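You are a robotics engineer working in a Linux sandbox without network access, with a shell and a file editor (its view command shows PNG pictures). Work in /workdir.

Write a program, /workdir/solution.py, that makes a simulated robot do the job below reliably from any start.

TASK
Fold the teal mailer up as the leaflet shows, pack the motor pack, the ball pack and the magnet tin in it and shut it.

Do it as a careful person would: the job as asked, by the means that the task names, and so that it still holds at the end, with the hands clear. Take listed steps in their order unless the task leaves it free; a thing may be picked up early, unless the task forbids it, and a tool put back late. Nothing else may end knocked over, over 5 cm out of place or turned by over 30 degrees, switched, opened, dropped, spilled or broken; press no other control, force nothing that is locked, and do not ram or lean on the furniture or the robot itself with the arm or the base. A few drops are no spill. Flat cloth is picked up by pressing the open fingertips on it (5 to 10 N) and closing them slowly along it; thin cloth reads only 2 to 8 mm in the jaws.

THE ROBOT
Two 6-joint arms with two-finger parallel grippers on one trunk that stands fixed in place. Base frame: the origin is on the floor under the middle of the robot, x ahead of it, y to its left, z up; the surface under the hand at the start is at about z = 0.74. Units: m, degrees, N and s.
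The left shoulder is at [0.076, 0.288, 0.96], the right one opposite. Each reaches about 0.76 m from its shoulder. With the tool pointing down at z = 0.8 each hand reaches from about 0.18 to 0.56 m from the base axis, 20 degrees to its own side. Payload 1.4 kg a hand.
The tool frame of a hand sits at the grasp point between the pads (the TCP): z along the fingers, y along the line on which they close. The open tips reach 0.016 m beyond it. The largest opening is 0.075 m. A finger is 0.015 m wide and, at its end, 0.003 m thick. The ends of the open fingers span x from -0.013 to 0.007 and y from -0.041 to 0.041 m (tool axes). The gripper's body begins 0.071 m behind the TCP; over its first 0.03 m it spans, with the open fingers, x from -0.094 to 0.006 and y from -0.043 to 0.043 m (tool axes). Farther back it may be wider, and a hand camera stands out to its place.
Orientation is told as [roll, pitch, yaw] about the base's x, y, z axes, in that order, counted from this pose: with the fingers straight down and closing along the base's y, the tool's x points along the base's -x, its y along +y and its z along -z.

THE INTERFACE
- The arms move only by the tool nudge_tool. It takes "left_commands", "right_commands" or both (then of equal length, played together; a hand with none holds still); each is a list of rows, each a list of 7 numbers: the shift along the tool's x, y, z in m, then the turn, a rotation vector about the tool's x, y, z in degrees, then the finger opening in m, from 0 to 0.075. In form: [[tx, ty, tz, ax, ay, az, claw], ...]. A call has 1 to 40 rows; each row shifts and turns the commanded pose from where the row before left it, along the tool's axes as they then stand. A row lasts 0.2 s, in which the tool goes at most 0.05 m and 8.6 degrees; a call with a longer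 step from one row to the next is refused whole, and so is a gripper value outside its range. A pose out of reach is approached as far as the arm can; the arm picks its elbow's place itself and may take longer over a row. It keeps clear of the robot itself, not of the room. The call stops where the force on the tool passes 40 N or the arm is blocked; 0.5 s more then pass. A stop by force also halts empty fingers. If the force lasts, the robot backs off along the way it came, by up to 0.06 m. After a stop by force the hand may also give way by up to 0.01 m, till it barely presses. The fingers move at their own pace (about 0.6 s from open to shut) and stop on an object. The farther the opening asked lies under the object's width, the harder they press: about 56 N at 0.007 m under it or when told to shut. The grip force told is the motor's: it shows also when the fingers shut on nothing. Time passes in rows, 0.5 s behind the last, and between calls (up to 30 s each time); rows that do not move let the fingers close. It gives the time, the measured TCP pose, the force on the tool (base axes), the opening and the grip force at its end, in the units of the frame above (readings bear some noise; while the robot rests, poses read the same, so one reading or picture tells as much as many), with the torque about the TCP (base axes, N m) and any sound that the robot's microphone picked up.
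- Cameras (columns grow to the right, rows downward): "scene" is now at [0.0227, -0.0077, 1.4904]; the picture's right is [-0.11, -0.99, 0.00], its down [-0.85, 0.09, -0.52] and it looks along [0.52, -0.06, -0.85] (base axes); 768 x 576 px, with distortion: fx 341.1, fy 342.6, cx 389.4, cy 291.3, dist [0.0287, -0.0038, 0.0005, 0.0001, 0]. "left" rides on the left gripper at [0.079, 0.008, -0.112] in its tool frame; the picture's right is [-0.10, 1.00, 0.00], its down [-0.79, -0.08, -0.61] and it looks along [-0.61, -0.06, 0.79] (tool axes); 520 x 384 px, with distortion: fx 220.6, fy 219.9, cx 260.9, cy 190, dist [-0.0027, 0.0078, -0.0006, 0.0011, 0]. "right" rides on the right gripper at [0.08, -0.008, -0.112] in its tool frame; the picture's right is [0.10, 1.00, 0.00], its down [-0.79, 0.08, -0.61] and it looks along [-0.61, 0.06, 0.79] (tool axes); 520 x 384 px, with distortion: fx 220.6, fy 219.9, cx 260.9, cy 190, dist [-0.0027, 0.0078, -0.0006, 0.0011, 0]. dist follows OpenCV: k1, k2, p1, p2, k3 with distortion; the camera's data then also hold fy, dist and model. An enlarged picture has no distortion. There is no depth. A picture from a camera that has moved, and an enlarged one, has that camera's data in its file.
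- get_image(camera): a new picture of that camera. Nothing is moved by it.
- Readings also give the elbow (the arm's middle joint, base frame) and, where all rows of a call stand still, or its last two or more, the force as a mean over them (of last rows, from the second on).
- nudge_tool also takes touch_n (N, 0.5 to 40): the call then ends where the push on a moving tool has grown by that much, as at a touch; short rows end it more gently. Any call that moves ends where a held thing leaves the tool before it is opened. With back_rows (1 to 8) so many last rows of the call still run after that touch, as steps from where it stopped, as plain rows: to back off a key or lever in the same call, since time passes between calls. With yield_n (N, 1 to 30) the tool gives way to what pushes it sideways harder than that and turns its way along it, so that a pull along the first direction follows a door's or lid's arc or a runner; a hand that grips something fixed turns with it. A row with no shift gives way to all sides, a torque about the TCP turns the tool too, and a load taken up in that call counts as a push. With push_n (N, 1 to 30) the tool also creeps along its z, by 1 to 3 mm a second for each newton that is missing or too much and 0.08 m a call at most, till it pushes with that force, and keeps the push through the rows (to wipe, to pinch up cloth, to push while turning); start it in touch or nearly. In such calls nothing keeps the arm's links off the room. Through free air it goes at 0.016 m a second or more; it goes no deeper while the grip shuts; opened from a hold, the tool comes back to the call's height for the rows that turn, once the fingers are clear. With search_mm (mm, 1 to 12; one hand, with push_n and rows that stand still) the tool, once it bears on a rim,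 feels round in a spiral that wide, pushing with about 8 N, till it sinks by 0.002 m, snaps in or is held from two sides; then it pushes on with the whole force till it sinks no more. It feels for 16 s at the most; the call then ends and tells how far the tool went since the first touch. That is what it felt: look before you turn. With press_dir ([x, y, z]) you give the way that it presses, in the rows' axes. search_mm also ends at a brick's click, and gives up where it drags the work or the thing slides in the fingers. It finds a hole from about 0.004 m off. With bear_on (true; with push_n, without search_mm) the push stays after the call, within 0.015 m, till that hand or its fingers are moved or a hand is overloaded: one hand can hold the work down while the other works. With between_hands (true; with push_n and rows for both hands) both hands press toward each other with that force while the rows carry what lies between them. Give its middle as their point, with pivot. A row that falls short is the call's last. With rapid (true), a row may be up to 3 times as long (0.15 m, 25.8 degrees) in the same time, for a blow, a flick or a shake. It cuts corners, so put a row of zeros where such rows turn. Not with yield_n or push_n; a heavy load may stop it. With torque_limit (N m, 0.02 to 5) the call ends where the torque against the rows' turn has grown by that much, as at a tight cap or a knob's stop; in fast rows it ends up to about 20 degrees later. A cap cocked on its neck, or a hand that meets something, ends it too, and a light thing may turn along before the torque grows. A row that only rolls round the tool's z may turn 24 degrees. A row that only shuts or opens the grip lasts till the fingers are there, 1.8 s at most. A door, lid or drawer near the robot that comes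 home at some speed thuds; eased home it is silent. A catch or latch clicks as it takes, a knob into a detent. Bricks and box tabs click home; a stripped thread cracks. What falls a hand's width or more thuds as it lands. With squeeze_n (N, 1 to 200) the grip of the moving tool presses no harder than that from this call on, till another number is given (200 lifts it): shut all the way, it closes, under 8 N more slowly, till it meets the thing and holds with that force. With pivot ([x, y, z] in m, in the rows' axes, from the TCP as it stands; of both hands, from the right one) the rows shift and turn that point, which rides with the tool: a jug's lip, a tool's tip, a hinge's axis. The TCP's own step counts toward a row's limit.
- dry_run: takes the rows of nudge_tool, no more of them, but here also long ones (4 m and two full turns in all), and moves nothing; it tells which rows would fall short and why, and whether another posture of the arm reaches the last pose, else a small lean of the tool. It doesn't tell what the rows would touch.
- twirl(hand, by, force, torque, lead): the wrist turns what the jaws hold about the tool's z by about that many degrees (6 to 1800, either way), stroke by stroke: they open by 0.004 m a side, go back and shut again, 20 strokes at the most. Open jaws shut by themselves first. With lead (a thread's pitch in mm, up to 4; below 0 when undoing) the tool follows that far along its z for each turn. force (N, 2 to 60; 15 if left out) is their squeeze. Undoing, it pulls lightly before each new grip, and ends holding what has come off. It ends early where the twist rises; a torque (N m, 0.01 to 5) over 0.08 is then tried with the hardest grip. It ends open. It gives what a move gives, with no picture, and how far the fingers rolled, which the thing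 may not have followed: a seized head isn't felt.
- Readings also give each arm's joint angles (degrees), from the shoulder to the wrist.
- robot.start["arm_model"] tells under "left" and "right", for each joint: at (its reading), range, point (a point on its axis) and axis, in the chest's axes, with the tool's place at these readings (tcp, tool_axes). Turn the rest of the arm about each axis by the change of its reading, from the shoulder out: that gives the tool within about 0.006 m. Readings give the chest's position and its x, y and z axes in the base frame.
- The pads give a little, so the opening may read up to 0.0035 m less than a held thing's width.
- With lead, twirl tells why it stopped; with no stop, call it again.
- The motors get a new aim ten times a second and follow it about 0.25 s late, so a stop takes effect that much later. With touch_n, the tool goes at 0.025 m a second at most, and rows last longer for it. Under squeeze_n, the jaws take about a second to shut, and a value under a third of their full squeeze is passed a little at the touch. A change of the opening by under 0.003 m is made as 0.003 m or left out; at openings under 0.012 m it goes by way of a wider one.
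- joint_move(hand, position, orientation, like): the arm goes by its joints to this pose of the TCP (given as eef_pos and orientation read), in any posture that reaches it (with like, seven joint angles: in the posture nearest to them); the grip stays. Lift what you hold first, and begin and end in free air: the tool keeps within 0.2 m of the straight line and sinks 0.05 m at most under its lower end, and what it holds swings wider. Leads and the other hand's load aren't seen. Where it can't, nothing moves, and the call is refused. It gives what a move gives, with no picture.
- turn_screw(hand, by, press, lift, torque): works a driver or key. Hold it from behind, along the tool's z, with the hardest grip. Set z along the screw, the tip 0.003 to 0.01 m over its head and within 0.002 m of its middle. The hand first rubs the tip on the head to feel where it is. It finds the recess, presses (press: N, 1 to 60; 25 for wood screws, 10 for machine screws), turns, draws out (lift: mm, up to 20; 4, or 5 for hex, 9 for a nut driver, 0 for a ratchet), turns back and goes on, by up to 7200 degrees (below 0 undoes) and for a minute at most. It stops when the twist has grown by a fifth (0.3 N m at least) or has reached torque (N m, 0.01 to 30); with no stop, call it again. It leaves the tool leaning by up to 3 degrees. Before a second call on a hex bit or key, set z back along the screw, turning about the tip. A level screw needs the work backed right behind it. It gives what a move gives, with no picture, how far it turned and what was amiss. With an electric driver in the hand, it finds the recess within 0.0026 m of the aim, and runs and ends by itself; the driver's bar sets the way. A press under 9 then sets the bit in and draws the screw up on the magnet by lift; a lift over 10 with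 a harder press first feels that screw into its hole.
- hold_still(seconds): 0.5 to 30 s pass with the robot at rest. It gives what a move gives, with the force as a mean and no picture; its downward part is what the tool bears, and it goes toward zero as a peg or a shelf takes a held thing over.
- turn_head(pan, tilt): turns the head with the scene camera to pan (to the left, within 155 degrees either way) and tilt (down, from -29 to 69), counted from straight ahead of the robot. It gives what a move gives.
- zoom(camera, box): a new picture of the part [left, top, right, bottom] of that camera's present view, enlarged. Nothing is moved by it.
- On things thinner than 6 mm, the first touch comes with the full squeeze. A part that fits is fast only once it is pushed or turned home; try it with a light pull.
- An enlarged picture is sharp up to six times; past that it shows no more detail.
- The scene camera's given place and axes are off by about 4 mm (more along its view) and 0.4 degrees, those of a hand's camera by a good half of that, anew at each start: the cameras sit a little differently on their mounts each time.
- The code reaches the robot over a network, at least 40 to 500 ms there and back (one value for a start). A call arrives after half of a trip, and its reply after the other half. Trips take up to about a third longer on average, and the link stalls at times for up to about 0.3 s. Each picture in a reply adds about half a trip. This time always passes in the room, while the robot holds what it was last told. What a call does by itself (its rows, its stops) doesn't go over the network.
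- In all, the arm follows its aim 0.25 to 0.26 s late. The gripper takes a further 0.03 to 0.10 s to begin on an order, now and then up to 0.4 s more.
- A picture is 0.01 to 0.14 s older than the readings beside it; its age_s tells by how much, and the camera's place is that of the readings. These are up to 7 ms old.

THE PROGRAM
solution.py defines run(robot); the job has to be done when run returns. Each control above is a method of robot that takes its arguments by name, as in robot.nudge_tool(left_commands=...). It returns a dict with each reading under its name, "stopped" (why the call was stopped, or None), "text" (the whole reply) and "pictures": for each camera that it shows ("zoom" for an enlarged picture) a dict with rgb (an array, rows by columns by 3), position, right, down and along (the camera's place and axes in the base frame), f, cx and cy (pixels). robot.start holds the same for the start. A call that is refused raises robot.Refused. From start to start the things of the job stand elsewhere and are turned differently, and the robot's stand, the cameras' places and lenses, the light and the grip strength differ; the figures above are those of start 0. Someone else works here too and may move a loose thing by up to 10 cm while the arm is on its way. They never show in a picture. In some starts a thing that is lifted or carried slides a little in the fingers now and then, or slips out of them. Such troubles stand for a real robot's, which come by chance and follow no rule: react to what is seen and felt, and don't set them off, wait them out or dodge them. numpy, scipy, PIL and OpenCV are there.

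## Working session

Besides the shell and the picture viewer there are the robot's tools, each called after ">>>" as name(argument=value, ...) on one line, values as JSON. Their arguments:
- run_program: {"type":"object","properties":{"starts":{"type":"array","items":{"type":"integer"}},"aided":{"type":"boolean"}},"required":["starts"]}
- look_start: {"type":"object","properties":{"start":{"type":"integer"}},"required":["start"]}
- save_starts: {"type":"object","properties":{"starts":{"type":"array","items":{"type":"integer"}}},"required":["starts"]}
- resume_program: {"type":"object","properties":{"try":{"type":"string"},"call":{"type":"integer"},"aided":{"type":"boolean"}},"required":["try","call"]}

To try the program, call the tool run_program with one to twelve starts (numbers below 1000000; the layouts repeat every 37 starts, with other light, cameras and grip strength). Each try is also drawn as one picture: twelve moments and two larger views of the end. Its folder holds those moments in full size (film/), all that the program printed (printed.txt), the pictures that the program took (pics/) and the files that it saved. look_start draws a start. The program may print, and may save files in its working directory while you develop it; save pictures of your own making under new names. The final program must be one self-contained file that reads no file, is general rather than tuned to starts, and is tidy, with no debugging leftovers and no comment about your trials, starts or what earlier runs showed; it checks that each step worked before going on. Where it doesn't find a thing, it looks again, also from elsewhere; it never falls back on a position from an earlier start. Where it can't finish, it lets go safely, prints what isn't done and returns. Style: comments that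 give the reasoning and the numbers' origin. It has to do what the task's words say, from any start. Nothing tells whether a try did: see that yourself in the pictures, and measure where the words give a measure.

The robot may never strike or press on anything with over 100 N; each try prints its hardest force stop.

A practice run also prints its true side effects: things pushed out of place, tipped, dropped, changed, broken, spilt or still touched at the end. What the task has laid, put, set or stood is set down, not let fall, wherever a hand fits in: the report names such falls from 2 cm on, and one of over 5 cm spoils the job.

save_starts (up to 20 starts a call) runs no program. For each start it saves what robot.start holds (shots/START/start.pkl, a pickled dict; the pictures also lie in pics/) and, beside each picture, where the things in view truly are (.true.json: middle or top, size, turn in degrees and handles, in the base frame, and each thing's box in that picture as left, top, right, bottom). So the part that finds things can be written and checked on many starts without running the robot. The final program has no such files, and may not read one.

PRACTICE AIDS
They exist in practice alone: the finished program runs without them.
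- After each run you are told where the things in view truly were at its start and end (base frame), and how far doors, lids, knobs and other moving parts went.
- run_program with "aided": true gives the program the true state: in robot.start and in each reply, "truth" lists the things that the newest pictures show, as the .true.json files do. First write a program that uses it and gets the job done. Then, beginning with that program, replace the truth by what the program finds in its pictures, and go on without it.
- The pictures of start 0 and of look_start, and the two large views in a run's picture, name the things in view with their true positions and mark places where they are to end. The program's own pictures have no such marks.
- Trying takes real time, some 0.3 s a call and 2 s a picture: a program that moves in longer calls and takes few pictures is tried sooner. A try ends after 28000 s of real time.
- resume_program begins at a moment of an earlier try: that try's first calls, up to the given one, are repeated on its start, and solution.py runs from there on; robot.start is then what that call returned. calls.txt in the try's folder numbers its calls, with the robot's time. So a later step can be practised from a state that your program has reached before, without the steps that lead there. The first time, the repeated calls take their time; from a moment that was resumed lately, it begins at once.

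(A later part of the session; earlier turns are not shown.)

```bash
cd /workdir; cat src/d_rig.py src/f_ways.py
```

```text
class Trouble(Exception):
    """A step went wrong."""


class Way:
    """A frame for the fingertips to reach, the opening there (mm), the force they are to exert (N), the mm per row."""

    def __init__(self, T, gap=0., force=(0, 0, 0), pace=35.):
        self.T, self.gap, self.force, self.pace = T, gap, np.array(force, float), pace

    def shifted(self, by, pace=35.):
        return Way(frame(p=by) @ self.T, self.gap, self.force, pace)

    def seen_from(self, box, mirror=False):
        T, force = (mirrored(self.T), self.force * [-1, 1, 1]) if mirror else (self.T, self.force)
        return Way(box @ T, self.gap, box[:3, :3] @ force, self.pace)


class Rig:
    """Moves the arms in true table coordinates, and keeps track of what the robot was told."""
    STIFFNESS = np.array([4.5, 6., 4.5, .27, .27, .2])   # N m per degree between a joint's aim and its place
    FRICTION = np.array([1., 1., 1., .06, .06, .06])     # N m
    FLEX = .1                                            # mm per N that the links bend, unseen by the motors
    SEEDS = np.array([[20, 40, 80, 40, 90, 0], [20, 40, 80, 40, 90, 80], [20, 40, 80, 40, 90, -80], [0, 20, 130, -40, 70, 0.]])

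    def __init__(self, robot):
        self.robot, self.reply = robot, robot.start
        self.arms = {hand: Arm(robot.start, hand) for hand in HANDS}
        self.mount = {hand: inv(self.arms[hand].read(self.reply)) @ View(robot.start['pictures'][hand]).told for hand in HANDS}
        self.sent = {hand: self.arms[hand].read(self.reply) for hand in HANDS}
        self.adrift = set(HANDS)   # hands whose commanded pose is only known roughly
        self.posture, self.goal, self.clicks = {}, {}, 0
        for hand in HANDS:
            self.adopt(hand, self.opening(hand))

    def joints(self, hand):
        """The joint angles now; the pose reading is finer than the rounded angles."""
        arm = self.arms[hand]
        return arm.solve(arm.read(self.reply), arm.joints(self.reply), margin=-2)[0]

    def where(self, hand):
        return self.arms[hand].tip(self.joints(hand), self.arms[hand].error)

    def opening(self, hand):
        return self.reply[hand + '_opening'] * 1000

    def load(self, hand):
        return np.array(self.reply[hand + '_wrist_force'])

    def felt(self, hand):
        """The force that the fingertips exert, from how far each joint lags its aim. Across the tool it is good to
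        half a newton, as the wrist has little friction; along the tool only to some newtons."""
        arm, q = self.arms[hand], self.joints(hand)
        torque = (arm.solve(self.sent[hand], q, margin=-2)[0] - q) * self.STIFFNESS
        lever = np.degrees(arm.jacobian(q)[1][:3].T) / 1000
        return np.linalg.lstsq(lever / self.FRICTION[:, None], torque / self.FRICTION, rcond=None)[0]

    def adopt(self, hand, gap):
        """Goes on from where the hand is."""
        self.posture[hand], self.goal[hand] = self.joints(hand), Way(self.where(hand), gap)

    def reach(self, hand, T):
        """Joint angles that bring the fingertips to T, or None."""
        arm = self.arms[hand]
        for seed in [self.posture[hand], *self.SEEDS]:
            q, miss = arm.solve(T, seed, arm.error)
            if miss < .5:
                return q
        return None

    def comfort(self, hand, T):
        """Degrees that the joint nearest to its limit has left at T; the elbow is not to be near straight or shut."""
        q, limits = self.reach(hand, T), self.arms[hand].limits
        return -99 if q is None else min(*(q - limits[:, 0]), *(limits[:, 1] - q), 160 - q[2], q[2] - 20)

    def track(self, hand, ways):
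        """Commanded frames and openings, row by row: the tips go straight while the wrist turns joint by joint."""
        arm, out = self.arms[hand], []
        for way in ways:
            last, q0, q1 = self.goal[hand], self.posture[hand], self.reach(hand, way.T)
            if q1 is None:
                raise Trouble(f'the {hand} hand cannot reach {way.T[:3, 3].round()}')
            p0, p1 = arm.tip(q0, arm.error)[:3, 3], way.T[:3, 3]
            count = int(max(np.linalg.norm(p1 - p0) / way.pace, np.abs(q1 - q0).max() / 8, apart(last.T, way.T)[1] / 7.5) - 1e-3) + 1
            for t in np.arange(1, count + 1) / count:
                q, force = q0 + (q1 - q0) * t, last.force + (way.force - last.force) * t
                T = frame(arm.tip(q, arm.error)[:3, :3], p0 + (p1 - p0) * t + self.FLEX * force)
                q = arm.solve(T, q, arm.error)[0]
                torque = np.degrees(arm.jacobian(q)[1][:3].T @ force) / 1000
                out.append((arm.tip(q + torque / self.STIFFNESS), way.gap))
            self.goal[hand], self.posture[hand] = way, q1
        return out

    def rows(self, steps):
        """These steps, cut to the robot's limits for a row: the number of the step, and each hand's frame and opening."""
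        rows, sent = [], dict(self.sent)
        for number, step in enumerate(steps):
            whole = np.array([row(sent[hand], T, gap) for hand, (T, gap) in step.items()])
            parts = int(max(np.linalg.norm(whole[:, :3], axis=1).max() / .047, np.linalg.norm(whole[:, 3:6], axis=1).max() / 8.4)) + 1
            rows += [(number, {hand: (between(sent[hand], T, (k + 1) / parts), gap) for hand, (T, gap) in step.items()}) for k in range(parts)]
            sent.update({hand: T for hand, (T, _) in step.items()})
        return rows

    def send(self, rows, options):
        commands, sent = {}, dict(self.sent)
        for _, aims in rows:
            for hand, (T, gap) in aims.items():
                commands.setdefault(hand + '_commands', []).append(row(sent[hand], T, gap))
                sent[hand] = T
        self.reply = self.robot.nudge_tool(**commands, **options)
        self.sent = sent
        self.clicks += ''.join(re.findall('heard:.*', self.reply['text'])).count('click')

    def move(self, plans, carrying=False, **options):
        """Plays lists of ways, one for each hand that is to move."""
        gaps = {hand: self.goal[hand].gap for hand in plans}
        tracks = {hand: self.track(hand, ways) for hand, ways in plans.items()}
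        steps = [{hand: track[min(i, len(track) - 1)] for hand, track in tracks.items()} for i in range(max(map(len, tracks.values())))]
        rows = self.rows(steps)
        while rows:
            self.send(rows[:40], options)
            lost = re.search(r'stopped in row (\d+).*left the tool', self.reply['text'], re.S)
            short = re.search(r'row (\d+): .*short by ([\d.]+) m and ([\d.]+) degrees', self.reply['text'])
            if not (short or self.reply['stopped']):
                rows = rows[40:]
                continue
            resting = {hand: (self.sent[hand], self.goal[hand].gap) for hand in HANDS if hand not in plans and not short}
            for hand in (*plans, *resting):   # after a stop the robot aims both hands at where they are
                self.sent[hand] = self.arms[hand].read(self.reply)
                self.adrift.add(hand)
            # Card that slides out from between the fingers counts as a lost thing, and a row that falls a little
            # short ends the call; in both cases the move just goes on.
            if lost and not carrying:
                steps = steps[rows[min(int(lost[1]), len(rows)) - 1][0]:]
                if resting:
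                    self.send(self.rows([resting]), {})
            elif short and float(short[2]) < .012 and float(short[3]) < 4:
                steps = steps[rows[min(int(short[1]), len(rows)) - 1][0] + 1:]
            else:
                for hand in plans:
                    self.adopt(hand, min(gaps[hand], self.goal[hand].gap))
                raise Trouble(self.reply['stopped'] or 'a pose was out of reach')
            rows = self.rows(steps)

    def jaws(self, hand, gap, squeeze=200):
        """Sets the opening, with the hand at rest."""
        self.move({hand: [Way(self.goal[hand].T, gap, self.goal[hand].force)]}, squeeze_n=squeeze)

    def jump(self, hand, T):
        """Lets the robot find its own way to T through free air; this also pins down its commanded pose anew."""
        q = self.reach(hand, T)
        told = self.arms[hand].tip(q)
        self.reply = self.robot.joint_move(
            hand=hand, position=((told[:3, 3] - TIP * told[:3, 2] + TABLE * EZ) / 1000).tolist(),
            orientation=Rotation.from_matrix(told[:3, :3] @ DOWN).as_euler('xyz', degrees=True).tolist())
        self.sent[hand], self.posture[hand], self.goal[hand] = told, q, Way(T, self.goal[hand].gap)
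        self.adrift.discard(hand)

    def rest(self, seconds=.5):
        self.reply = self.robot.hold_still(seconds=seconds)


# Ways are written in the box's frame for the right hand; the left one mirrors them. The stances were chosen with the
# arm's model, so that fingers, gripper, camera and wrist clear the card and the joints stay off their limits.
CORNER = np.array([6., 0, 0])   # of the fingertip, on the camera's side: it is lowest when the hand leans that way


def thickness(depth):
    """Of one finger, this far from its tip."""
    return np.interp(depth, [0, 26, 71], [1.9, 6.5, 24])


def finger_points():
    """The edges of one finger near its end, in tool axes with its inner face at y = 0."""
    depth = np.arange(0, 60.)
    return np.concatenate([np.c_[x + 0 * depth, y + 0 * depth, -depth] for x in (6, -5 - .95 * depth) for y in (0, thickness(depth))])


FINGER = finger_points()


def at(R, point, tip=(0, 0, 0)):
    """Frame with axes R that brings this place of the fingertip (tool axes) to the point."""
    return frame(R, np.asarray(point, float) - R @ np.asarray(tip, float))


def leaning(x, y, camera):
    """The stance in which the hand leans by so many degrees toward the box's X and Y."""
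    return stance(np.hypot(x, y), np.degrees(np.arctan2(y, x)), camera)


def keyed(keys, angle):
    """The stance at this angle of a crease, from rows of an angle and the three numbers of leaning()."""
    keys = np.array(keys, float)
    return leaning(*[np.interp(angle, keys[:, 0], keys[:, i]) for i in (1, 2, 3)])


def through(keys, count):
    """So many rows, evenly spread over the given ones."""
    return np.array([np.interp(np.linspace(0, len(keys) - 1, count), range(len(keys)), key) for key in zip(*keys)]).T


def ramp(T, gap, first, last, rows=4):
    """Ways that stay at T while the force changes."""
    return [Way(T, gap, force) for force in np.linspace(first, last, rows + 1)[1:]]


def pressing(T, force, gap=0., high=50):
    """Down onto T. The tips touch before the force grows, or the soft wrist would swing them aside."""
    return [Way(frame(p=z * EZ) @ T, gap, pace=pace) for z, pace in ((high, 35), (6, 20), (-2, 4))] + ramp(T, gap, -4 * EZ, -force * EZ, 5)


def lifting(T, force, gap=0., high=50):
    return ramp(T, gap, -force * EZ, 0 * EZ, 3) + [Way(frame(p=z * EZ) @ T, gap, pace=pace) for z, pace in ((6, 4), (high, 35))]


def withdrawn(way, by):
    return Way(way.T @ frame(p=-by * EZ), way.gap)


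def behind(folds, name, R, point, sink=0.):
    """The frame at which the shut fingers just touch a panel's outer face, their tips by that point of it or lower."""
    F = panel_frames(folds)[name]
    T = frame(R, place(F, (*point, 0)) - sink * EZ)
    local = place(inv(F) @ T, np.r_[FINGER, FINGER * [1, -1, 1]])
    return frame(p=-F[:3, 2] * local[in_panel(name, local), 2].max()) @ T


def pushing(folds, name, angle, R, point, force, clear=0., drag=0.):
    """Pushes on the outer face of a panel that stands at this angle, or stays clear of it by so much. Drag is the
    share of the push that friction is to add downward."""
    folds = {**folds, name: angle}
    normal = panel_frames(folds)[name][:3, 2]
    return Way(frame(p=-clear * normal) @ behind(folds, name, R, point), force=force * (normal - drag * EZ), pace=12)


def pinch(point, bearing, side=1):
    """Fingers on both faces of the flat blank, pointing along that bearing."""
    z = np.array([cosd(bearing), sind(bearing), 0])
    return frame(np.c_[np.cross(-side * EZ, z), -side * EZ, z], (*point, CARD / 2))


def front_edge(folds):
    """The lower rim of the blank's front edge, right of the notch."""
    return place(panel_frames(folds)['front'], (30, -116.7, 0))


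WALL_STANCES = {'front': [(70, 33, -2, 0), (110, 28, -10, -10), (150, 20, -20, -20)],
                'back': [(45, 52, -14, 0), (80, 45, -8, 0), (122, 38, 15, 0), (130, 33, 16, -5), (152, 20, 14, -15)]}


def wall_way(wall, angle, r, torque, sink=0., drag=0.):
    """Pushes a wall, or the lid that goes on from it, r mm from its crease with that torque (N mm). With drag the
    push is turned downward, so that friction on the table takes it and the blank does not slide."""
    push = torque / r
    folds = {wall: angle, 'lid': push * max(r - 63, 0) / 23}   # the lid's fresh crease gives a degree for 23 N mm
    name = wall if r < 63 else 'lid' if r < 168 else 'tuck'
    normal = panel_frames(folds)[name][:3, 2]
    way = unit(normal - drag * EZ)
    T = behind(folds, name, keyed(WALL_STANCES[wall], angle), (35, -54 - r) if wall == 'front' else (15, 54 + r), sink)
    return Way(T, force=push * way / (way @ normal), pace=20)


# The back ear starts out behind the wall, under the wing: the hand swings it out with its camera turned away.
EAR_STANCES = {'front': [(-28, 45, -9, 0), (90, 47, -13, 0), (120, 45, -5, 0), (148, 35, 10, 8)],
               'behind': [(-30, 52, -10, -90), (30, 50, -20, -100), (60, 46, -28, -112), (105, 44, -36, -120)],
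               'back': [(30, 50, -30, 10), (60, 42, -27, 2), (90, 32, -25, 0), (120, 32, -22, 0), (148, 35, -26, -4)]}
SIDE_STANCES = [(0, 52, -8, 275), (45, 50, -10, 272), (90, 35, -18, 270), (130, 22, -24, 270), (180, 8, -28, 270), (215, 0, -33, 270)]
OUTSIDE = 99.8   # X of a standing side wall's outer face
SIDE_CREASES = ('outer', 'top', 'inner')


def rolled(angle):
    """A side flap's creases when they add up to this angle: the outer wall goes first, the other two share the rest."""
    outer = min(90., angle - min(angle, 15) * .9)
    return outer, (angle - outer) / 2, (angle - outer) / 2


def side_way(creases):
    """Rolls the side flap on from these angles. Past 180 degrees in all, the open jaws are astride the wall and
    draw the flap in."""
    angle, folds = sum(creases), {'right ' + name: a for name, a in zip(SIDE_CREASES, creases)}
    R, F = keyed(SIDE_STANCES, angle), panel_frames(folds)['right inner']
    force = np.interp(angle, [0, 25, 100, 125, 180, 230, 270], [.5, 1.8, 1.8, 4, 4, 3, 0]) * F[:3, 2]
    if angle <= 180:
        gap = np.interp(angle, [120, 170], [0, 62])
        return Way(behind(folds, 'right inner', R, (212, -6)) @ frame(p=gap / 2 * np.sign(R[0, 1]) * EY), gap, force, pace=10)
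    inner, outer = place(F, (212, -6, 0)), OUTSIDE + np.interp(angle, [180, 195, 225], [10, 8, 0])
    return Way(frame(R, ((outer + inner[0]) / 2, -6, inner[2] + 2)), outer - inner[0], force * [0, 0, 1], pace=6)


def outer_way(angle):
    """With the jaws wide open, the outer fingertip pushes the side's outer wall up to this angle."""
    R = keyed(SIDE_STANCES, np.interp(angle, [45, 90], [0, 110]))
    return Way(behind({'right outer': angle}, 'right outer', R, (150, -10)) @ frame(p=37.5 * np.sign(-R[0, 1]) * EY), 75, pace=10)


def astride(gap, z):
    """Jaws astride the side wall, the outer fingertip on its outer face."""
    return Way(frame(keyed(SIDE_STANCES, 270), (OUTSIDE - gap / 2, -6, z)), gap, pace=6)


ON_TUCK, ON_LID = (10, 222 + 40, 0), (10, 222 - 32, 0)   # where the two fingertips bear while the lid is shut


def corner_way(lid, tuck, gap, lean, on_tuck=0., on_lid=0., about_lid=False):
    """Jaws astride the corner of lid and tuck, pushing on each with so many newtons. The front fingertip is on the
    tuck, or the rear one on the lid."""
    F = panel_frames({'back': 90, 'lid': lid, 'tuck': tuck})
    R = turn(EX * lean) @ stance(38, 0, 0)
    T = at(R, place(F['lid'], ON_LID), (6, -gap / 2, 0)) if about_lid else at(R, place(F['tuck'], ON_TUCK), (6, gap / 2, 0))
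    return Way(T, gap, on_tuck * F['tuck'][:3, 2] + on_lid * F['lid'][:3, 2], pace=5)


def corner_grip(tuck):
    """The opening, and the lean at an upright lid, with which both fingertips touch."""
    F = panel_frames({'back': 90, 'tuck': tuck})
    span = place(F['tuck'], ON_TUCK) - place(F['lid'], ON_LID)
    return np.linalg.norm(span), np.degrees(np.arctan2(-span[2], -span[1]))


# Balls that cover the hand from the middle of the fingers up, in tool axes from the tips: x, y, z, radius.
HAND = np.array([(-12, y, -42, 16) for y in (-30, 30)] + [(x, y, -92, 18) for x in (-80, -44, -8) for y in (-32, 32)]
                + [(40, 0, -118, 12), (85, 0, -137, 26), (-44, 0, -140, 34), (-44, 0, -190, 44)], float)
ROBOT = [(np.eye(4), (-100, -135, -700), (158, 135, 105)), (np.eye(4), (-100, -360, 130), (122, 360, 450))]   # trunk, shoulders


def clearance(T, blocks):
    """How far the hand at T stays from blocks, each given by a frame and two corners."""
    gaps = []
    for F, low, high in blocks:
        local = place(inv(F) @ T, HAND[:, :3])
        gaps.append(np.linalg.norm(local - np.clip(local, low, high), axis=1) - HAND[:, 3])
    return np.min(gaps)
```

```bash
cd /workdir; cat src/i_pack.py src/j_job.py src/z_run.py; cat dev/dev.py
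```

```text
LEAN = 32.   # toward the robot while a thing is set into the box, or the wrist would land on the upright lid
SURE = 4.5   # mm by which an outline may miss the thing's patch; one that is partly hidden misses by more
LOOKOUTS = [(300, -40, 150), (420, -40, 150), (380, 80, 150), (230, 100, 170), (200, -60, 170), (90, -70, 270)]


class Packer(Folder):
    """Finds, moves and packs the things."""

    def __init__(self, robot):
        super().__init__(robot)
        self.seen = {}        # where the things lie that are not yet packed
        self.packed = {}

    def in_box(self, seen):
        return len(self.latched) == 2 and (np.abs(place(inv(self.box), (*seen.place, 0))[:2]) < (88, 52)).all()

    def search(self, thing):
        """Looks for a thing with the hand cameras, from above the parts of the table that the head cannot see."""
        for hand in sorted(HANDS, key=lambda hand: SIDE[hand] * thing.slot):
            for point in LOOKOUTS:
                self.go({hand: [Way(frame(stance(10, 0, 300), point))]}, base=BENCH)
                seen = find_thing(self.eyes.whole(hand), thing)
                if seen is not None and seen.misfit < SURE:
                    self.park()
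                    return seen
            self.park()
        raise Trouble(f'the {thing.name} is not to be seen')

    def find_things(self):
        """With the hands parked: each thing is found in the whole picture, and then measured in a close-up."""
        whole = self.eyes.whole('scene')
        self.seen, self.packed = {}, {}
        for thing in THINGS:
            seen = find_thing(whole, thing)
            if seen is not None:
                around = np.array([(*(seen.place + by), 0) for by in (-60, 60)])
                seen = find_thing(self.eyes.close_up(around), thing, CARD * self.in_box(seen))
            if seen is None or seen.misfit > SURE and not self.in_box(seen):
                seen = self.search(thing)
            (self.packed if self.in_box(seen) else self.seen)[thing] = seen

    def room(self, point):
        """How far a point of the table stays from what the blank and the hands sweep while it is folded."""
        if len(self.latched) == 2:
            return np.linalg.norm(np.maximum(np.abs(place(inv(self.box), (*point, 0))[:2]) - (100, 56), 0))
        here, flat = table_pose(self.box), table_pose(self.flat_place())
        boxes = [on_table(*pose) for pose in np.linspace(here, flat, 6)]
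        swept = [place(box, FLAT_RIM[:, 0]) for box in boxes]
        swept += [place(STAND, [(x, y, 0) for x in range(-290, 291, 10) for y in range(-70, 61, 10)])]
        return np.linalg.norm(np.concatenate(swept)[:, :2] - point, axis=1).min()

    def in_the_way(self):
        return [thing for thing, seen in self.seen.items() if self.room(seen.place) < thing.size[0] / 2 + 10]

    def ease(self, hand, T, thing):
        """How well that hand can work at T: the least of its joints' margins (degrees) and its clearances (mm)."""
        blocks = ROBOT + [(frame(p=(*seen.place, 0)), (-30, -30, 0), (30, 30, 12)) for other, seen in self.seen.items() if other != thing]
        if self.latched:
            blocks += [(self.box, (-100, -56, 0), (100, 56, 65)), (self.box, (-142, 45, 0), (142, 65, 232))]
        ease = clearance(T, blocks)
        return ease if ease < 0 else min(ease, self.rig.comfort(hand, T), self.rig.comfort(hand, frame(p=70 * EZ) @ T))

    @staticmethod
    def grasp(point, bearing, lean):
        """Fingers across a thing whose length lies along that bearing of the table, their tips 3 mm off the table."""
        T = at(stance(lean, bearing, bearing), (0, 0, 3), CORNER)
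        T[:2, 3] = point
        return T

    def best_grasp(self, thing, seen, leans):
        """The ease, the hand, the bearing and the lean of the best grasp."""
        bearings = range(0, 360, 20) if is_round(thing) else (seen.bearing, seen.bearing + 180)
        hands = [hand for hand in HANDS if SIDE[hand] * seen.place[1] < 60]
        return max((min(self.ease(hand, self.grasp(seen.place, bearing, lean), thing), 25), hand, bearing, lean)
                   for hand in hands for bearing in bearings for lean in leans)

    def pick(self, thing, hand, bearing, lean):
        """Takes a thing, after a look from close by: it may have been moved while the arm was on its way."""
        seen = self.seen[thing]
        T, gap = self.grasp(seen.place, bearing, lean), seen.width + 26
        self.rig.move({hand: [Way(frame(p=60 * EZ) @ T, gap)]})
        now = find_thing(self.eyes.whole(hand), thing)
        if now is None or np.linalg.norm(now.place - seen.place) > 12 or (abs(sind(now.bearing - seen.bearing)) > .25 and not is_round(thing)):
            raise Trouble(f'the {thing.name} is not where it was')
        T = self.grasp((seen.place + now.place) / 2, bearing, lean)
        self.rig.move({hand: [Way(frame(p=25 * EZ) @ T, gap), Way(T, gap, pace=10)]})
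        self.rig.jaws(hand, 0, 25)   # firm enough for 100 g, and harmless to card
        if abs(self.rig.opening(hand) - seen.width) > 5:
            raise Trouble(f'the {thing.name} is not between the fingers')
        del self.seen[thing]
        return T

    def set_down(self, hand, ways, T):
        """Carries the held thing along the ways and lowers it till it bears; the fingers open just enough."""
        self.rig.move({hand: ways + [Way(frame(p=z * EZ) @ T, pace=pace) for z, pace in ((10, 15), (-1, 4))]}, carrying=True)
        gap = self.rig.opening(hand) + 8
        if gap < 20:
            raise Trouble('the thing has slipped out of the fingers')
        self.rig.jaws(hand, gap)
        return gap

    def carry(self, hand, start, ways, end):
        """Takes the held thing from start to end. If the hand is stopped, it is put back rather than let fall."""
        ways = [Way(frame(p=28 * EZ) @ start, pace=8)] + ways
        try:
            return self.set_down(hand, ways, end)
        except Trouble:
            if self.rig.opening(hand) > 12:
                here = self.rig.where(hand)[:2, 3]
                nearest = np.argmin([np.linalg.norm(way.T[:2, 3] - here) for way in ways])
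                self.set_down(hand, ways[nearest::-1], start)
            raise

    def move_aside(self, thing):
        """Lays a thing where it is out of the way, and so that it can be taken for packing."""
        seen = self.seen[thing]
        options = []
        spots = [np.array([x, y * np.sign(seen.place[1])]) for x in np.arange(self.table_edge + 70, 570, 30) for y in range(200, 450, 30)]
        for spot in sorted(spots, key=lambda spot: np.linalg.norm(spot - seen.place)):
            if self.room(spot) < 70 or any(np.linalg.norm(spot - other.place) < 100 for t, other in self.seen.items() if t != thing):
                continue
            for lean in (LEAN, 16, 0):
                ease, hand, bearing, _ = self.best_grasp(thing, seen, [lean])
                for new in (180 - 15 * SIDE[hand] * k for k in (0, 2, -1)):
                    ends = (self.ease(hand, self.grasp(spot, new, end), thing) for end in (lean, LEAN))
                    options.append((min(ease, *ends), hand, bearing, lean, tuple(spot), new))
            if max(options)[0] > 12:
                break
        if not options or max(options)[0] < 2:
            raise Trouble(f'the {thing.name} cannot be reached')
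        _, hand, bearing, lean, spot, new = max(options)
        start, end = self.pick(thing, hand, bearing, lean), self.grasp(spot, new, lean)
        gap = self.carry(hand, start, [Way(frame(p=28 * EZ) @ end, pace=20)], end)
        self.rig.move({hand: [Way(frame(p=z * EZ) @ end, gap, pace=pace) for z, pace in ((25, 10), (70, 35))]})
        self.park()
        self.find_things()

    def free_slot(self, thing):
        """The X and the height at which a thing is set into the box: its own place, unless another thing has got
        there; then the nearest free one, or else on top."""
        spans = []
        for other, seen in self.packed.items():
            bearing = seen.bearing - table_pose(self.box)[2]
            half = (seen.width * abs(cosd(bearing)) + other.size[0] * abs(sind(bearing))) / 2
            spans.append((place(inv(self.box), (*seen.place, 0))[0], seen.width / 2 if is_round(other) else half))
        for x in sorted(range(-50, 52), key=lambda x: abs(x - thing.slot)):
            if all(abs(x - middle) > half + self.seen[thing].width / 2 + 5 for middle, half in spans):   # 5: a fingertip
                return x, CARD
        return min(spans, key=lambda span: abs(span[0]))[0].clip(-50, 50), CARD + max(other.size[2] for other in self.packed)

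    def pack(self, thing):
        ease, hand, bearing, _ = self.best_grasp(thing, self.seen[thing], [LEAN])
        if ease < 6:
            return self.move_aside(thing)
        slot, floor = self.free_slot(thing)
        start = self.pick(thing, hand, bearing, LEAN)
        # Next to a side wall the hand rolls inward, as the fingers are thick at the height of the wall's top.
        roll = -8 * slot / 50
        T = frame(turn(EY * roll), (slot, 0, CARD + abs(roll) * .3)) @ self.grasp((0, 0), 270, LEAN)
        beside = [Way(frame(p=(SIDE[hand] * x - slot, -8, z)) @ T, pace=25) for x, z in ((215, 28), (170, 85))]
        above = Way(frame(p=(-slot * .15, -4, 80)) @ T, pace=20)
        T = frame(p=(floor - CARD) * EZ) @ T
        gap = self.carry(hand, start, [way.seen_from(self.box) for way in beside + [above]], self.box @ T)
        out = [Way(frame(p=(-slot * .05, 0, 25)) @ T, gap, pace=10), Way(above.T, gap).shifted((0, -6, 30))]
        self.rig.move({hand: [way.seen_from(self.box) for way in out]})
        self.park()
        self.look()
        self.find_things()


class Job(Packer):
    unsure = False   # whether the last step went wrong

    def next_step(self):
        """What the state of the work calls for: its name, how often it may be tried, a method and its arguments."""
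        folds = self.folds
        if self.table_edge is None:
            return 'calibrate', 4, self.begin
        if self.unsure:
            return 'take stock', 14, self.recover
        if folds['back'] < 20:
            if folds['bottom'] < 3 and not self.presser:
                if self.in_the_way():
                    return 'clear the table', 8, self.move_aside, self.in_the_way()[0]
                shift, turned = apart(self.box, self.flat_place())
                if shift > 7 or turned > 2:
                    return 'lay the mailer straight', 6, self.drag
            if folds['bottom'] < 35:
                return 'raise the bottom', 8, self.raise_bottom
            return 'fold the front wall', 3, self.fold_front
        for wall, method in (('back', self.stand_back), ('front', self.stand_front)):
            if folds[wall] < UPRIGHT and max(folds[f'{hand} {wall} ear'] for hand in HANDS) < 20:
                return f'stand the {wall} wall up', 3, method
        for hand in ('right', 'left'):
            for wall in ('back', 'front'):
                if hand not in self.latched and folds[f'{hand} {wall} ear'] < UPRIGHT:
                    return f'fold the {hand} {wall} ear in', 5, self.fold_ear, hand, wall
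        if folds['back'] < UPRIGHT + 1 and not self.latched:
            return 'straighten the back wall', 4, self.straighten_back
        for hand in HANDS:
            if hand not in self.latched:
                return f'fold the {hand} side', 4, self.fold_side, hand
        if folds['lid'] < 20:
            if self.holder and not self.packed:
                return 'find the things', 3, self.survey
            for thing in THINGS:
                if thing not in self.packed:
                    return f'pack the {thing.name}', 6, self.pack, thing
        for hand in ('right', 'left'):
            if folds[hand + ' wing'] < UPRIGHT:
                return f'fold the {hand} wing in', 3, self.fold_wing, hand
        if folds['tuck'] < 38:
            return 'crease the tuck', 3, self.crease_tuck
        if folds['lid'] < 86:
            return 'shut the lid', 3, self.shut
        return None

    def begin(self):
        self.calibrate()
        self.find_things()
        self.unsure = False

    def survey(self):
        self.let_go()
        self.park()
        self.look()
        self.find_things()

    def recover(self):
        """After a step that went wrong nothing is taken for granted."""
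        self.clear_hands()
        if self.folds['back'] < 20 and self.folds['bottom'] < 3:
            self.find_flat()
        self.look_anew()
        if self.folds['lid'] < 20:
            self.find_things()
        self.unsure = False

    def work(self):
        tries = Counter()
        while (step := self.next_step()) is not None:
            name, limit, method, *arguments = step
            tries[name] += 1
            if tries[name] > limit:
                raise Trouble(f'could not {name}')
            try:
                method(*arguments)
            except (Trouble, self.rig.robot.Refused) as trouble:
                print(f'Trying to {name}: {trouble}')
                self.unsure = True


def run(robot):
    job = Job(robot)
    try:
        job.work()
        print('The mailer is folded, packed and shut.')
    except Trouble as trouble:
        print(f'Not finished: {trouble}.')
        job.clear_hands()


# ---------------------------------------------------------------- development harness
import pickle,zlib,base64,traceback,time,sys
np.set_printoptions(precision=1,suppress=True,linewidth=220)
SHORT={'bottom':'R','front':'F','back':'B','lid':'LID','tuck':'TK'}
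for _s in ('left','right'):
    for _n,_k in (('front ear','FE'),('back ear','BE'),('wing','W'),('outer','O'),('top','T'),('inner','I')): SHORT[f'{_s} {_n}']=_s[0].upper()+_k
def _nm(n): return n[12:].replace('wall top','top').replace(' wall','').replace('lid wing','wing').replace(' flap','')
LOG=open('log.txt','w',buffering=1)
def log(*a): print(*a,file=LOG)
_print=print
def print(*a,**k):
    _print(*a,**k)
    if not k: _print('PRINT',*a,file=LOG)
class Spy:
    def __init__(s,robot): s._r=robot; s.start=robot.start; s.n=0; s.ang={}; s.tb=None; s.items={}; s.fresh=set(); s.eat(robot.start); s.pic=0
    def eat(s,r):
        s.fresh=set()
        for t in r.get('truth',[]):
            if t['name']=='teal mailer': s.tb=(np.array(t['centre'])*1000,t['yaw']+90,t['tilt']); s.fresh.add('box')
            elif 'now' in t: s.ang[_nm(t['name'])]=t['now']; s.fresh.add(_nm(t['name']))
            elif 'centre' in t: s.items[t['name']]=t
    def __getattr__(s,k):
        f=getattr(s._r,k)
        if not callable(f) or k=='Refused': return f
        def g(*a,**kw):
            s.n+=1; r=f(*a,**kw)
            if k in('zoom','get_image'): s.eat(r)
            extra=[l for l in r['text'].split('\n') if not l.startswith(('time_s','left_','right_','chest','head')) and l.strip() and 'joints allow' not in l and not l.startswith('stops so far')]
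            if k not in('zoom','get_image') and extra: log('   !!',s.n,' '.join(extra)[:200])
            return r
        return g
_move=Rig.move
def _logged(rig,plans,**o):
    try: _move(rig,plans,**o)
    finally:
        s=DEV[0]; f=sys._getframe(1)
        while f.f_code.co_name in('go','jaws','idle','park','aside','<dictcomp>') : f=f.f_back
        t='     %s:%d #%d'%(f.f_code.co_name,f.f_lineno,rig.robot.n)
        for h in plans:
            T=s.own(h,rig.where(h)); G=s.own(h,rig.goal[h].T); F=s.box[:3,:3].T@rig.felt(h)*([-1,1,1] if h=='left' else 1)
            t+=' | %s %s e%s f%s'%(h[0],T[:3,3].round().astype(int),T[:3,3]-G[:3,3],F.round().astype(int))
            if rig.goal[h].gap>0 or rig.opening(h)>1: t+=' g%.1f'%rig.opening(h)
        log(re.sub(r'\[ +','[',re.sub(r'(?<=\S)  +',' ',t)))
Rig.move=_logged; DEV=[None]
class Dev(Job):
    def report(s,tag):
        spy=s.rig.robot; t='  ~%s #%d box %s'%(tag,spy.n,table_pose(s.box))
        if 'box' in spy.fresh: t+=' true-est %s tilt %s'%(np.r_[spy.tb[0][:2],spy.tb[1]]-table_pose(s.box),spy.tb[2])
        tr=dict(spy.ang); fresh=set(spy.fresh)
        if s.folds['back']<20 and 'back' in fresh: tr['bottom']=tr['back']; tr['back']=0; fresh.add('bottom')
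        for n in SHORT:
            if n in s.loose() and (abs(s.folds[n])>2.5 or abs(tr.get(n,0))>2.5 and n in fresh):
                t+=' %s %.0f'%(SHORT[n],s.folds[n])+('(%.0f!)'%tr[n] if n in fresh and abs(tr[n]-s.folds[n])>3.5 else '')
        log(re.sub(r'\[ +','[',re.sub(r'(?<=\S)  +',' ',t)))
    def look(s,*a,**k):
        try: e=super().look(*a,**k)
        except Trouble: s.report('LOOKFAIL'); raise
        s.report('%d/%d'%e.support(s.box,s.folds)); return e
    def find_flat(s): super().find_flat(); s.report('flat')
    def calibrate(s): super().calibrate(); log('cal',s.eyes.adjust().round(),'table',s.table_edge,s.far_limit)
    def find_things(s):
        super().find_things(); log('  things',' | '.join('%s %s %.0f m%.1f'%(t.name[:4],v.place.round(),v.bearing,v.misfit)+('' if t.name not in s.rig.robot.items else ' d%s'%(np.array(s.rig.robot.items[t.name]['centre'][:2])*1000-v.place).round()) for t,v in s.seen.items()),'packed',' '.join('%s %s %.0f m%.1f'%(t.name[:4],place(inv(s.box),(*v.place,0))[:2].round(),(v.bearing+90)%180-90,v.misfit) for t,v in s.packed.items()))
    def next_step(s):
        step=super().next_step(); log('STEP',step and step[0],'#%d'%s.rig.robot.n,'t=%.0f'%s.rig.reply['time_s']); s.save('s%03d'%s.rig.robot.n)
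        if step and STOP and re.search(STOP,step[0]): return None
        return step
    def save(s,name):
        spy=s.rig.robot; st=dict(rig={k:v for k,v in s.rig.__dict__.items() if k not in('robot','reply')},reply={k:v for k,v in s.rig.reply.items() if k!='pictures'},
            job={k:v for k,v in s.__dict__.items() if k not in('rig','eyes')},scene={**s.eyes.scene.lens,'rgb':None},err=s.eyes.scene_error,spy=(spy.n,spy.ang,spy.tb,spy.items),blanks=s.eyes.blanks,
            sightings=[({**v.__dict__,'rgb':None,'lens':None},*r) for v,*r in s.eyes.sightings])
        st['rig']['arms']={h:a.__dict__ for h,a in s.rig.arms.items()}; st['rig']['goal']={h:g.__dict__ for h,g in s.rig.goal.items()}
        st['job']['seen']={t.name:tuple(v) for t,v in s.seen.items()}; st['job']['packed']={t.name:tuple(v) for t,v in s.packed.items()}
        open(name+'.state','wb').write(base64.b64encode(zlib.compress(pickle.dumps(st))))
    @classmethod
    def load(c,spy,blob):
        st=pickle.loads(zlib.decompress(base64.b64decode(blob))); s=c.__new__(c); s.__dict__.update(st['job'])
        def mk(k,d): o=k.__new__(k); o.__dict__.update(d); return o
        N={t.name:t for t in THINGS}; s.seen={N[k]:Seen(*v) for k,v in s.seen.items()}; s.packed={N[k]:Seen(*v) for k,v in s.packed.items()}
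        s.rig=mk(Rig,st['rig']); s.rig.robot=spy; s.rig.reply=st['reply']
        s.rig.arms={h:mk(Arm,d) for h,d in s.rig.arms.items()}; s.rig.goal={h:mk(Way,d) for h,d in s.rig.goal.items()}
        s.eyes=mk(Eyes,dict(rig=s.rig,robot=spy,scene=View({**st['scene'],'rgb':np.zeros((576,768,3),np.uint8)}),scene_error=st['err'],sightings=[(mk(View,v),*r) for v,*r in st['sightings']],blanks=st['blanks']))
        spy.n,spy.ang,spy.tb,spy.items=st['spy']
        s.rig.__dict__.setdefault('adrift',set()); s.rig.__dict__.setdefault('clicks',0); s.__dict__.setdefault('tabs',{}); return s
def peek(s,tag,cam='left',names=('left outer','left top','left inner','back','front')):
    spy=s.rig.robot; spy.get_image(camera=cam); f=set(spy.fresh)
    if not set(names)<=f: spy.zoom(camera='scene',box=[270,200,470,350]); f|=spy.fresh
    log('  PEEK',tag,' '.join('%s %s'%(SHORT[n],spy.ang[n] if n in f else '?') for n in names),'g%.1f'%s.rig.opening(cam),'F%.0f'%s.rig.reply[cam+'_grasp_force'],'clicks',s.rig.clicks)
def run(robot):
    spy=Spy(robot); s=DEV[0]=Dev.load(spy,STATE) if STATE else Dev(spy); t=time.time()
    try:
        (exp if 'exp' in globals() else Job.work)(s); print('DONE')
    except Exception: log(traceback.format_exc()); print(traceback.format_exc()[-300:])
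    log('END #%d real %.0f s'%(spy.n,time.time()-t))
```

```bash
cd /workdir; cat dev/ed.py dev/sm dev/lg; grep -n "catch_edge" runs/070_start*/log.txt | cut -c1-200 | head -70
```

```text
def sub(f,a,b):
    import glob
    f=glob.glob('/workdir/src/%s*.py'%f)[0] if '/' not in f else f
    s=open(f).read(); assert s.count(a)==1,(f,a,s.count(a)); open(f,'w').write(s.replace(a,b))
def cut(f,a,b,new):
    """replace from the start of a up to (not including) b"""
    import glob
    f=glob.glob('/workdir/src/%s*.py'%f)[0] if '/' not in f else f
    s=open(f).read(); assert s.count(a)==1,(f,a,s.count(a)); i=s.index(a); j=s.index(b,i+len(a)) if b else len(s); open(f,'w').write(s[:i]+new+s[j:])
#!/bin/bash
# summary of runs: steps with tries, oddities
for r in /workdir/runs/$1*; do echo "== $(basename $r)"; python3 - $r <<'P'
import sys,re
L=open(sys.argv[1]+'/log.txt').read().split('\n'); out=[]; cur=''
for l in L:
    l=l.strip()
    if l.startswith('STEP'):
        m=re.match(r'STEP (.*) #(\d+)',l); w=[x for x in m[1].split() if x not in('the','in','up','fold','pack','wall')]; out.append(''.join(x[0].upper()+x[1:3] for x in w)+m[2])
    elif l.startswith('!!') and 'click, click' in l and len(l)<32: out.append('cc')
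    elif l.startswith(('!!','PRINT','END')) and 'DONE' not in l or 'LOOKFAIL' in l or 'Error' in l: out.append('\n   '+l[:170]+'\n')
    elif l.startswith('~'):
        bad=[m for m in re.findall(r'(\w+) (-?\d+)\((-?\d+)!\)',l) if abs(int(m[1])-int(m[2]))>6]
        if bad: out.append('['+' '.join('%s %s/%s'%b for b in bad)+']')
    elif l.startswith('things') and l.split('packed')[1].count(' m')>=4: out.append('{'+l.split('packed')[1].strip()+'}')
print(' '.join(out).replace('\n \n','\n').rstrip())
P
done
#!/bin/bash
# lg run [grep pattern] : compact log
f=$(ls -d /workdir/runs/$1* | head -1)/log.txt
grep -v '^  File\|^    [a-z~^]\|^     *[~^]\|calibrate:\|^Traceback\|^$' $f | sed 's/<run_path>.//; s/^     //' | cut -c1-${W:-200}
runs/070_start16/log.txt:51:     catch_edge:1216 #83 | r [25 -120 3] e[-0.2 2.2 0.4] f[-1 0 -1]
runs/070_start16/log.txt:52:     catch_edge:1219 #84 | r [26 -116 4] e[1.1 2.6 0.7] f[-3 9 -6]
runs/070_start16/log.txt:53:     catch_edge:1223 #85 | r [26 -116 4] e[1.2 2.5 1.4] f[-6 9 -10]
runs/070_start16/log.txt:54:     catch_edge:1223 #86 | r [26 -116 3] e[1.2 2.6 1.6] f[-6 9 -11]
runs/070_start16/log.txt:55:     catch_edge:1230 #87 | r [27 -96 82] e[1.8 3.1 -0.2] f[-1 8 -3]
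runs/070_start16/log.txt:56:     catch_edge:1233 #89 | r [117 -128 109] e[2.3 -0.7 0.6] f[-4 1 -7]
runs/070_start5/log.txt:52:     catch_edge:1216 #84 | r [24 -121 4] e[-0.6 1.3 0.8] f[-1 0 -3]
runs/070_start5/log.txt:53:     catch_edge:1219 #85 | r [25 -115 5] e[-0.3 4. 1. ] f[-2 8 -3]
runs/070_start5/log.txt:54:     catch_edge:1223 #86 | r [25 -115 5] e[-0.4 3.9 1.8] f[-4 8 -8]
runs/070_start5/log.txt:55:     catch_edge:1223 #87 | r [25 -115 4] e[-0.4 3.6 2.2] f[-5 9 -11]
runs/070_start5/log.txt:56:     catch_edge:1230 #88 | r [25 -95 82] e[-0.2 4.7 0.1] f[1 7 -1]
runs/070_start5/log.txt:57:     catch_edge:1233 #90 | r [116 -127 109] e[0.7 0.5 -0.4] f[-1 0 0]
runs/070_start6/log.txt:51:     catch_edge:1216 #83 | r [26 -122 5] e[0.9 0.4 1.7] f[-7 1 -13]
runs/070_start6/log.txt:52:     catch_edge:1219 #84 | r [18 -87 16] e[-7.5 32. 9.7] f[-4 2 -7]
runs/070_start6/log.txt:53:     catch_edge:1223 #85 | r [17 -86 6] e[-8.3 32.2 10.7] f[-6 3 -12]
runs/070_start6/log.txt:54:     catch_edge:1223 #86 | r [17 -87 6] e[-8.6 31.9 11.2] f[-8 4 -14]
runs/070_start6/log.txt:55:     catch_edge:1230 #87 | r [21 -69 83] e[-4.5 30. 7.5] f[-2 1 -4]
runs/070_start6/log.txt:56:     catch_edge:1233 #89 | r [115 -128 103] e[-0.3 -0.8 1.2] f[-3 0 -6]
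runs/070_start6/log.txt:60:     catch_edge:1216 #92 | r [26 -123 5] e[1. -0.2 1.7] f[-7 1 -13]
runs/070_start6/log.txt:61:     catch_edge:1219 #93 | r [17 -88 15] e[-8.1 31. 8.9] f[-1 1 -2]
runs/070_start6/log.txt:62:     catch_edge:1223 #94 | r [17 -86 8] e[-7.6 32.1 11.6] f[-10 5 -19]
runs/070_start6/log.txt:63:     catch_edge:1223 #95 | r [17 -87 6] e[-8.4 31.5 11.9] f[-11 5 -20]
runs/070_start6/log.txt:64:     catch_edge:1230 #96 | r [22 -66 82] e[-2.8 33. 8.1] f[-3 1 -6]
runs/070_start6/log.txt:65:     catch_edge:1233 #98 | r [115 -128 103] e[0. -0.6 1.9] f[-5 1 -10]
runs/070_start6/log.txt:69:     catch_edge:1216 #101 | r [26 -124 4] e[0.5 -1.6 0.7] f[-3 0 -7]
runs/070_start6/log.txt:70:     catch_edge:1219 #102 | r [26 -113 6] e[1. 5.3 1.5] f[-5 8 -9]
runs/070_start6/log.txt:71:     catch_edge:1223 #103 | r [26 -113 5] e[1. 5.5 2.6] f[-8 9 -15]
runs/070_start6/log.txt:72:     catch_edge:1223 #104 | r [26 -113 5] e[0.8 5.1 3.4] f[-11 9 -19]
runs/070_start6/log.txt:73:     catch_edge:1230 #105 | r [22 -68 89] e[-2.9 31.4 7.6] f[-3 1 -6]
runs/070_start6/log.txt:74:     catch_edge:1233 #107 | r [117 -128 109] e[2. -0.3 0.3] f[-2 1 -4]
runs/070_start6/log.txt:78:     catch_edge:1216 #110 | r [27 -124 6] e[1.9 -1. 2.7] f[-11 1 -22]
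runs/070_start6/log.txt:79:     catch_edge:1219 #111 | r [19 -87 19] e[-6.3 31.7 10.7] f[-9 4 -16]
runs/070_start6/log.txt:80:     catch_edge:1223 #112 | r [18 -88 7] e[-6.9 31. 10.1] f[-7 3 -14]
runs/070_start6/log.txt:81:     catch_edge:1230 #113 | r [22 -67 84] e[-3.3 32. 6.7] f[0 0 -1]
runs/070_start6/log.txt:82:     catch_edge:1233 #115 | r [117 -128 106] e[2.2 -0.3 2.6] f[-7 2 -15]
runs/070_start6/log.txt:86:     catch_edge:1216 #118 | r [26 -123 6] e[1. -0.6 2.6] f[-10 1 -19]
runs/070_start6/log.txt:87:     catch_edge:1219 #119 | r [19 -88 18] e[-6.5 31. 10.1] f[-8 3 -14]
runs/070_start6/log.txt:88:     catch_edge:1223 #120 | r [19 -86 8] e[-6.5 32.2 11.2] f[-11 4 -20]
runs/070_start6/log.txt:89:     catch_edge:1223 #121 | r [19 -86 8] e[-6.4 32.4 12.4] f[-15 6 -27]
runs/070_start6/log.txt:90:     catch_edge:1230 #122 | r [22 -68 85] e[-2.7 30.9 9. ] f[-6 3 -11]
runs/070_start6/log.txt:91:     catch_edge:1233 #124 | r [118 -127 106] e[3.1 0.2 2.9] f[-8 2 -17]
runs/070_start6/log.txt:95:     catch_edge:1216 #127 | r [28 -122 5] e[2.5 0.7 2. ] f[-9 1 -17]
runs/070_start6/log.txt:96:     catch_edge:1219 #128 | r [19 -87 17] e[-6.3 31.3 10.5] f[-9 4 -16]
runs/070_start6/log.txt:97:     catch_edge:1223 #129 | r [19 -88 8] e[-6.4 30.6 12. ] f[-15 6 -28]
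runs/070_start6/log.txt:98:     catch_edge:1223 #130 | r [19 -88 6] e[-6. 30.6 11.8] f[-15 6 -28]
runs/070_start6/log.txt:99:     catch_edge:1230 #131 | r [23 -68 82] e[-2.3 31.6 7.6] f[-3 2 -6]
runs/070_start6/log.txt:100:     catch_edge:1233 #133 | r [120 -128 104] e[4.6 -0.5 2.6] f[-10 2 -20]
runs/070_start6/log.txt:104:     catch_edge:1216 #136 | r [27 -123 6] e[2.2 -0.4 3.4] f[-14 2 -27]
runs/070_start6/log.txt:105:     catch_edge:1219 #137 | r [20 -89 20] e[-5.4 29.6 10.6] f[-11 5 -21]
runs/070_start6/log.txt:106:     catch_edge:1223 #138 | r [19 -87 10] e[-6.3 32. 11.5] f[-12 5 -23]
runs/070_start6/log.txt:107:     catch_edge:1223 #139 | r [19 -87 9] e[-6.6 31.4 11.8] f[-13 5 -24]
runs/070_start6/log.txt:108:     catch_edge:1230 #140 | r [23 -69 86] e[-1.9 30.7 8.6] f[-6 3 -12]
runs/070_start6/log.txt:109:     catch_edge:1233 #142 | r [116 -127 108] e[1. 0. 3.4] f[-7 2 -15]
runs/070_start6/log.txt:113:     catch_edge:1216 #145 | r [28 -124 5] e[2.5 -1. 2.4] f[-11 1 -22]
runs/070_start6/log.txt:114:     catch_edge:1219 #146 | r [21 -87 19] e[-4.4 31.2 11.5] f[-14 6 -27]
runs/070_start6/log.txt:115:     catch_edge:1223 #147 | r [20 -87 7] e[-4.8 31.1 11.6] f[-15 6 -29]
runs/070_start6/log.txt:116:     catch_edge:1230 #148 | r [24 -68 86] e[-1.2 30.9 9.7] f[-8 4 -16]
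runs/070_start6/log.txt:117:     catch_edge:1233 #150 | r [117 -129 106] e[1.8 -1.7 3.3] f[-9 2 -19]
```

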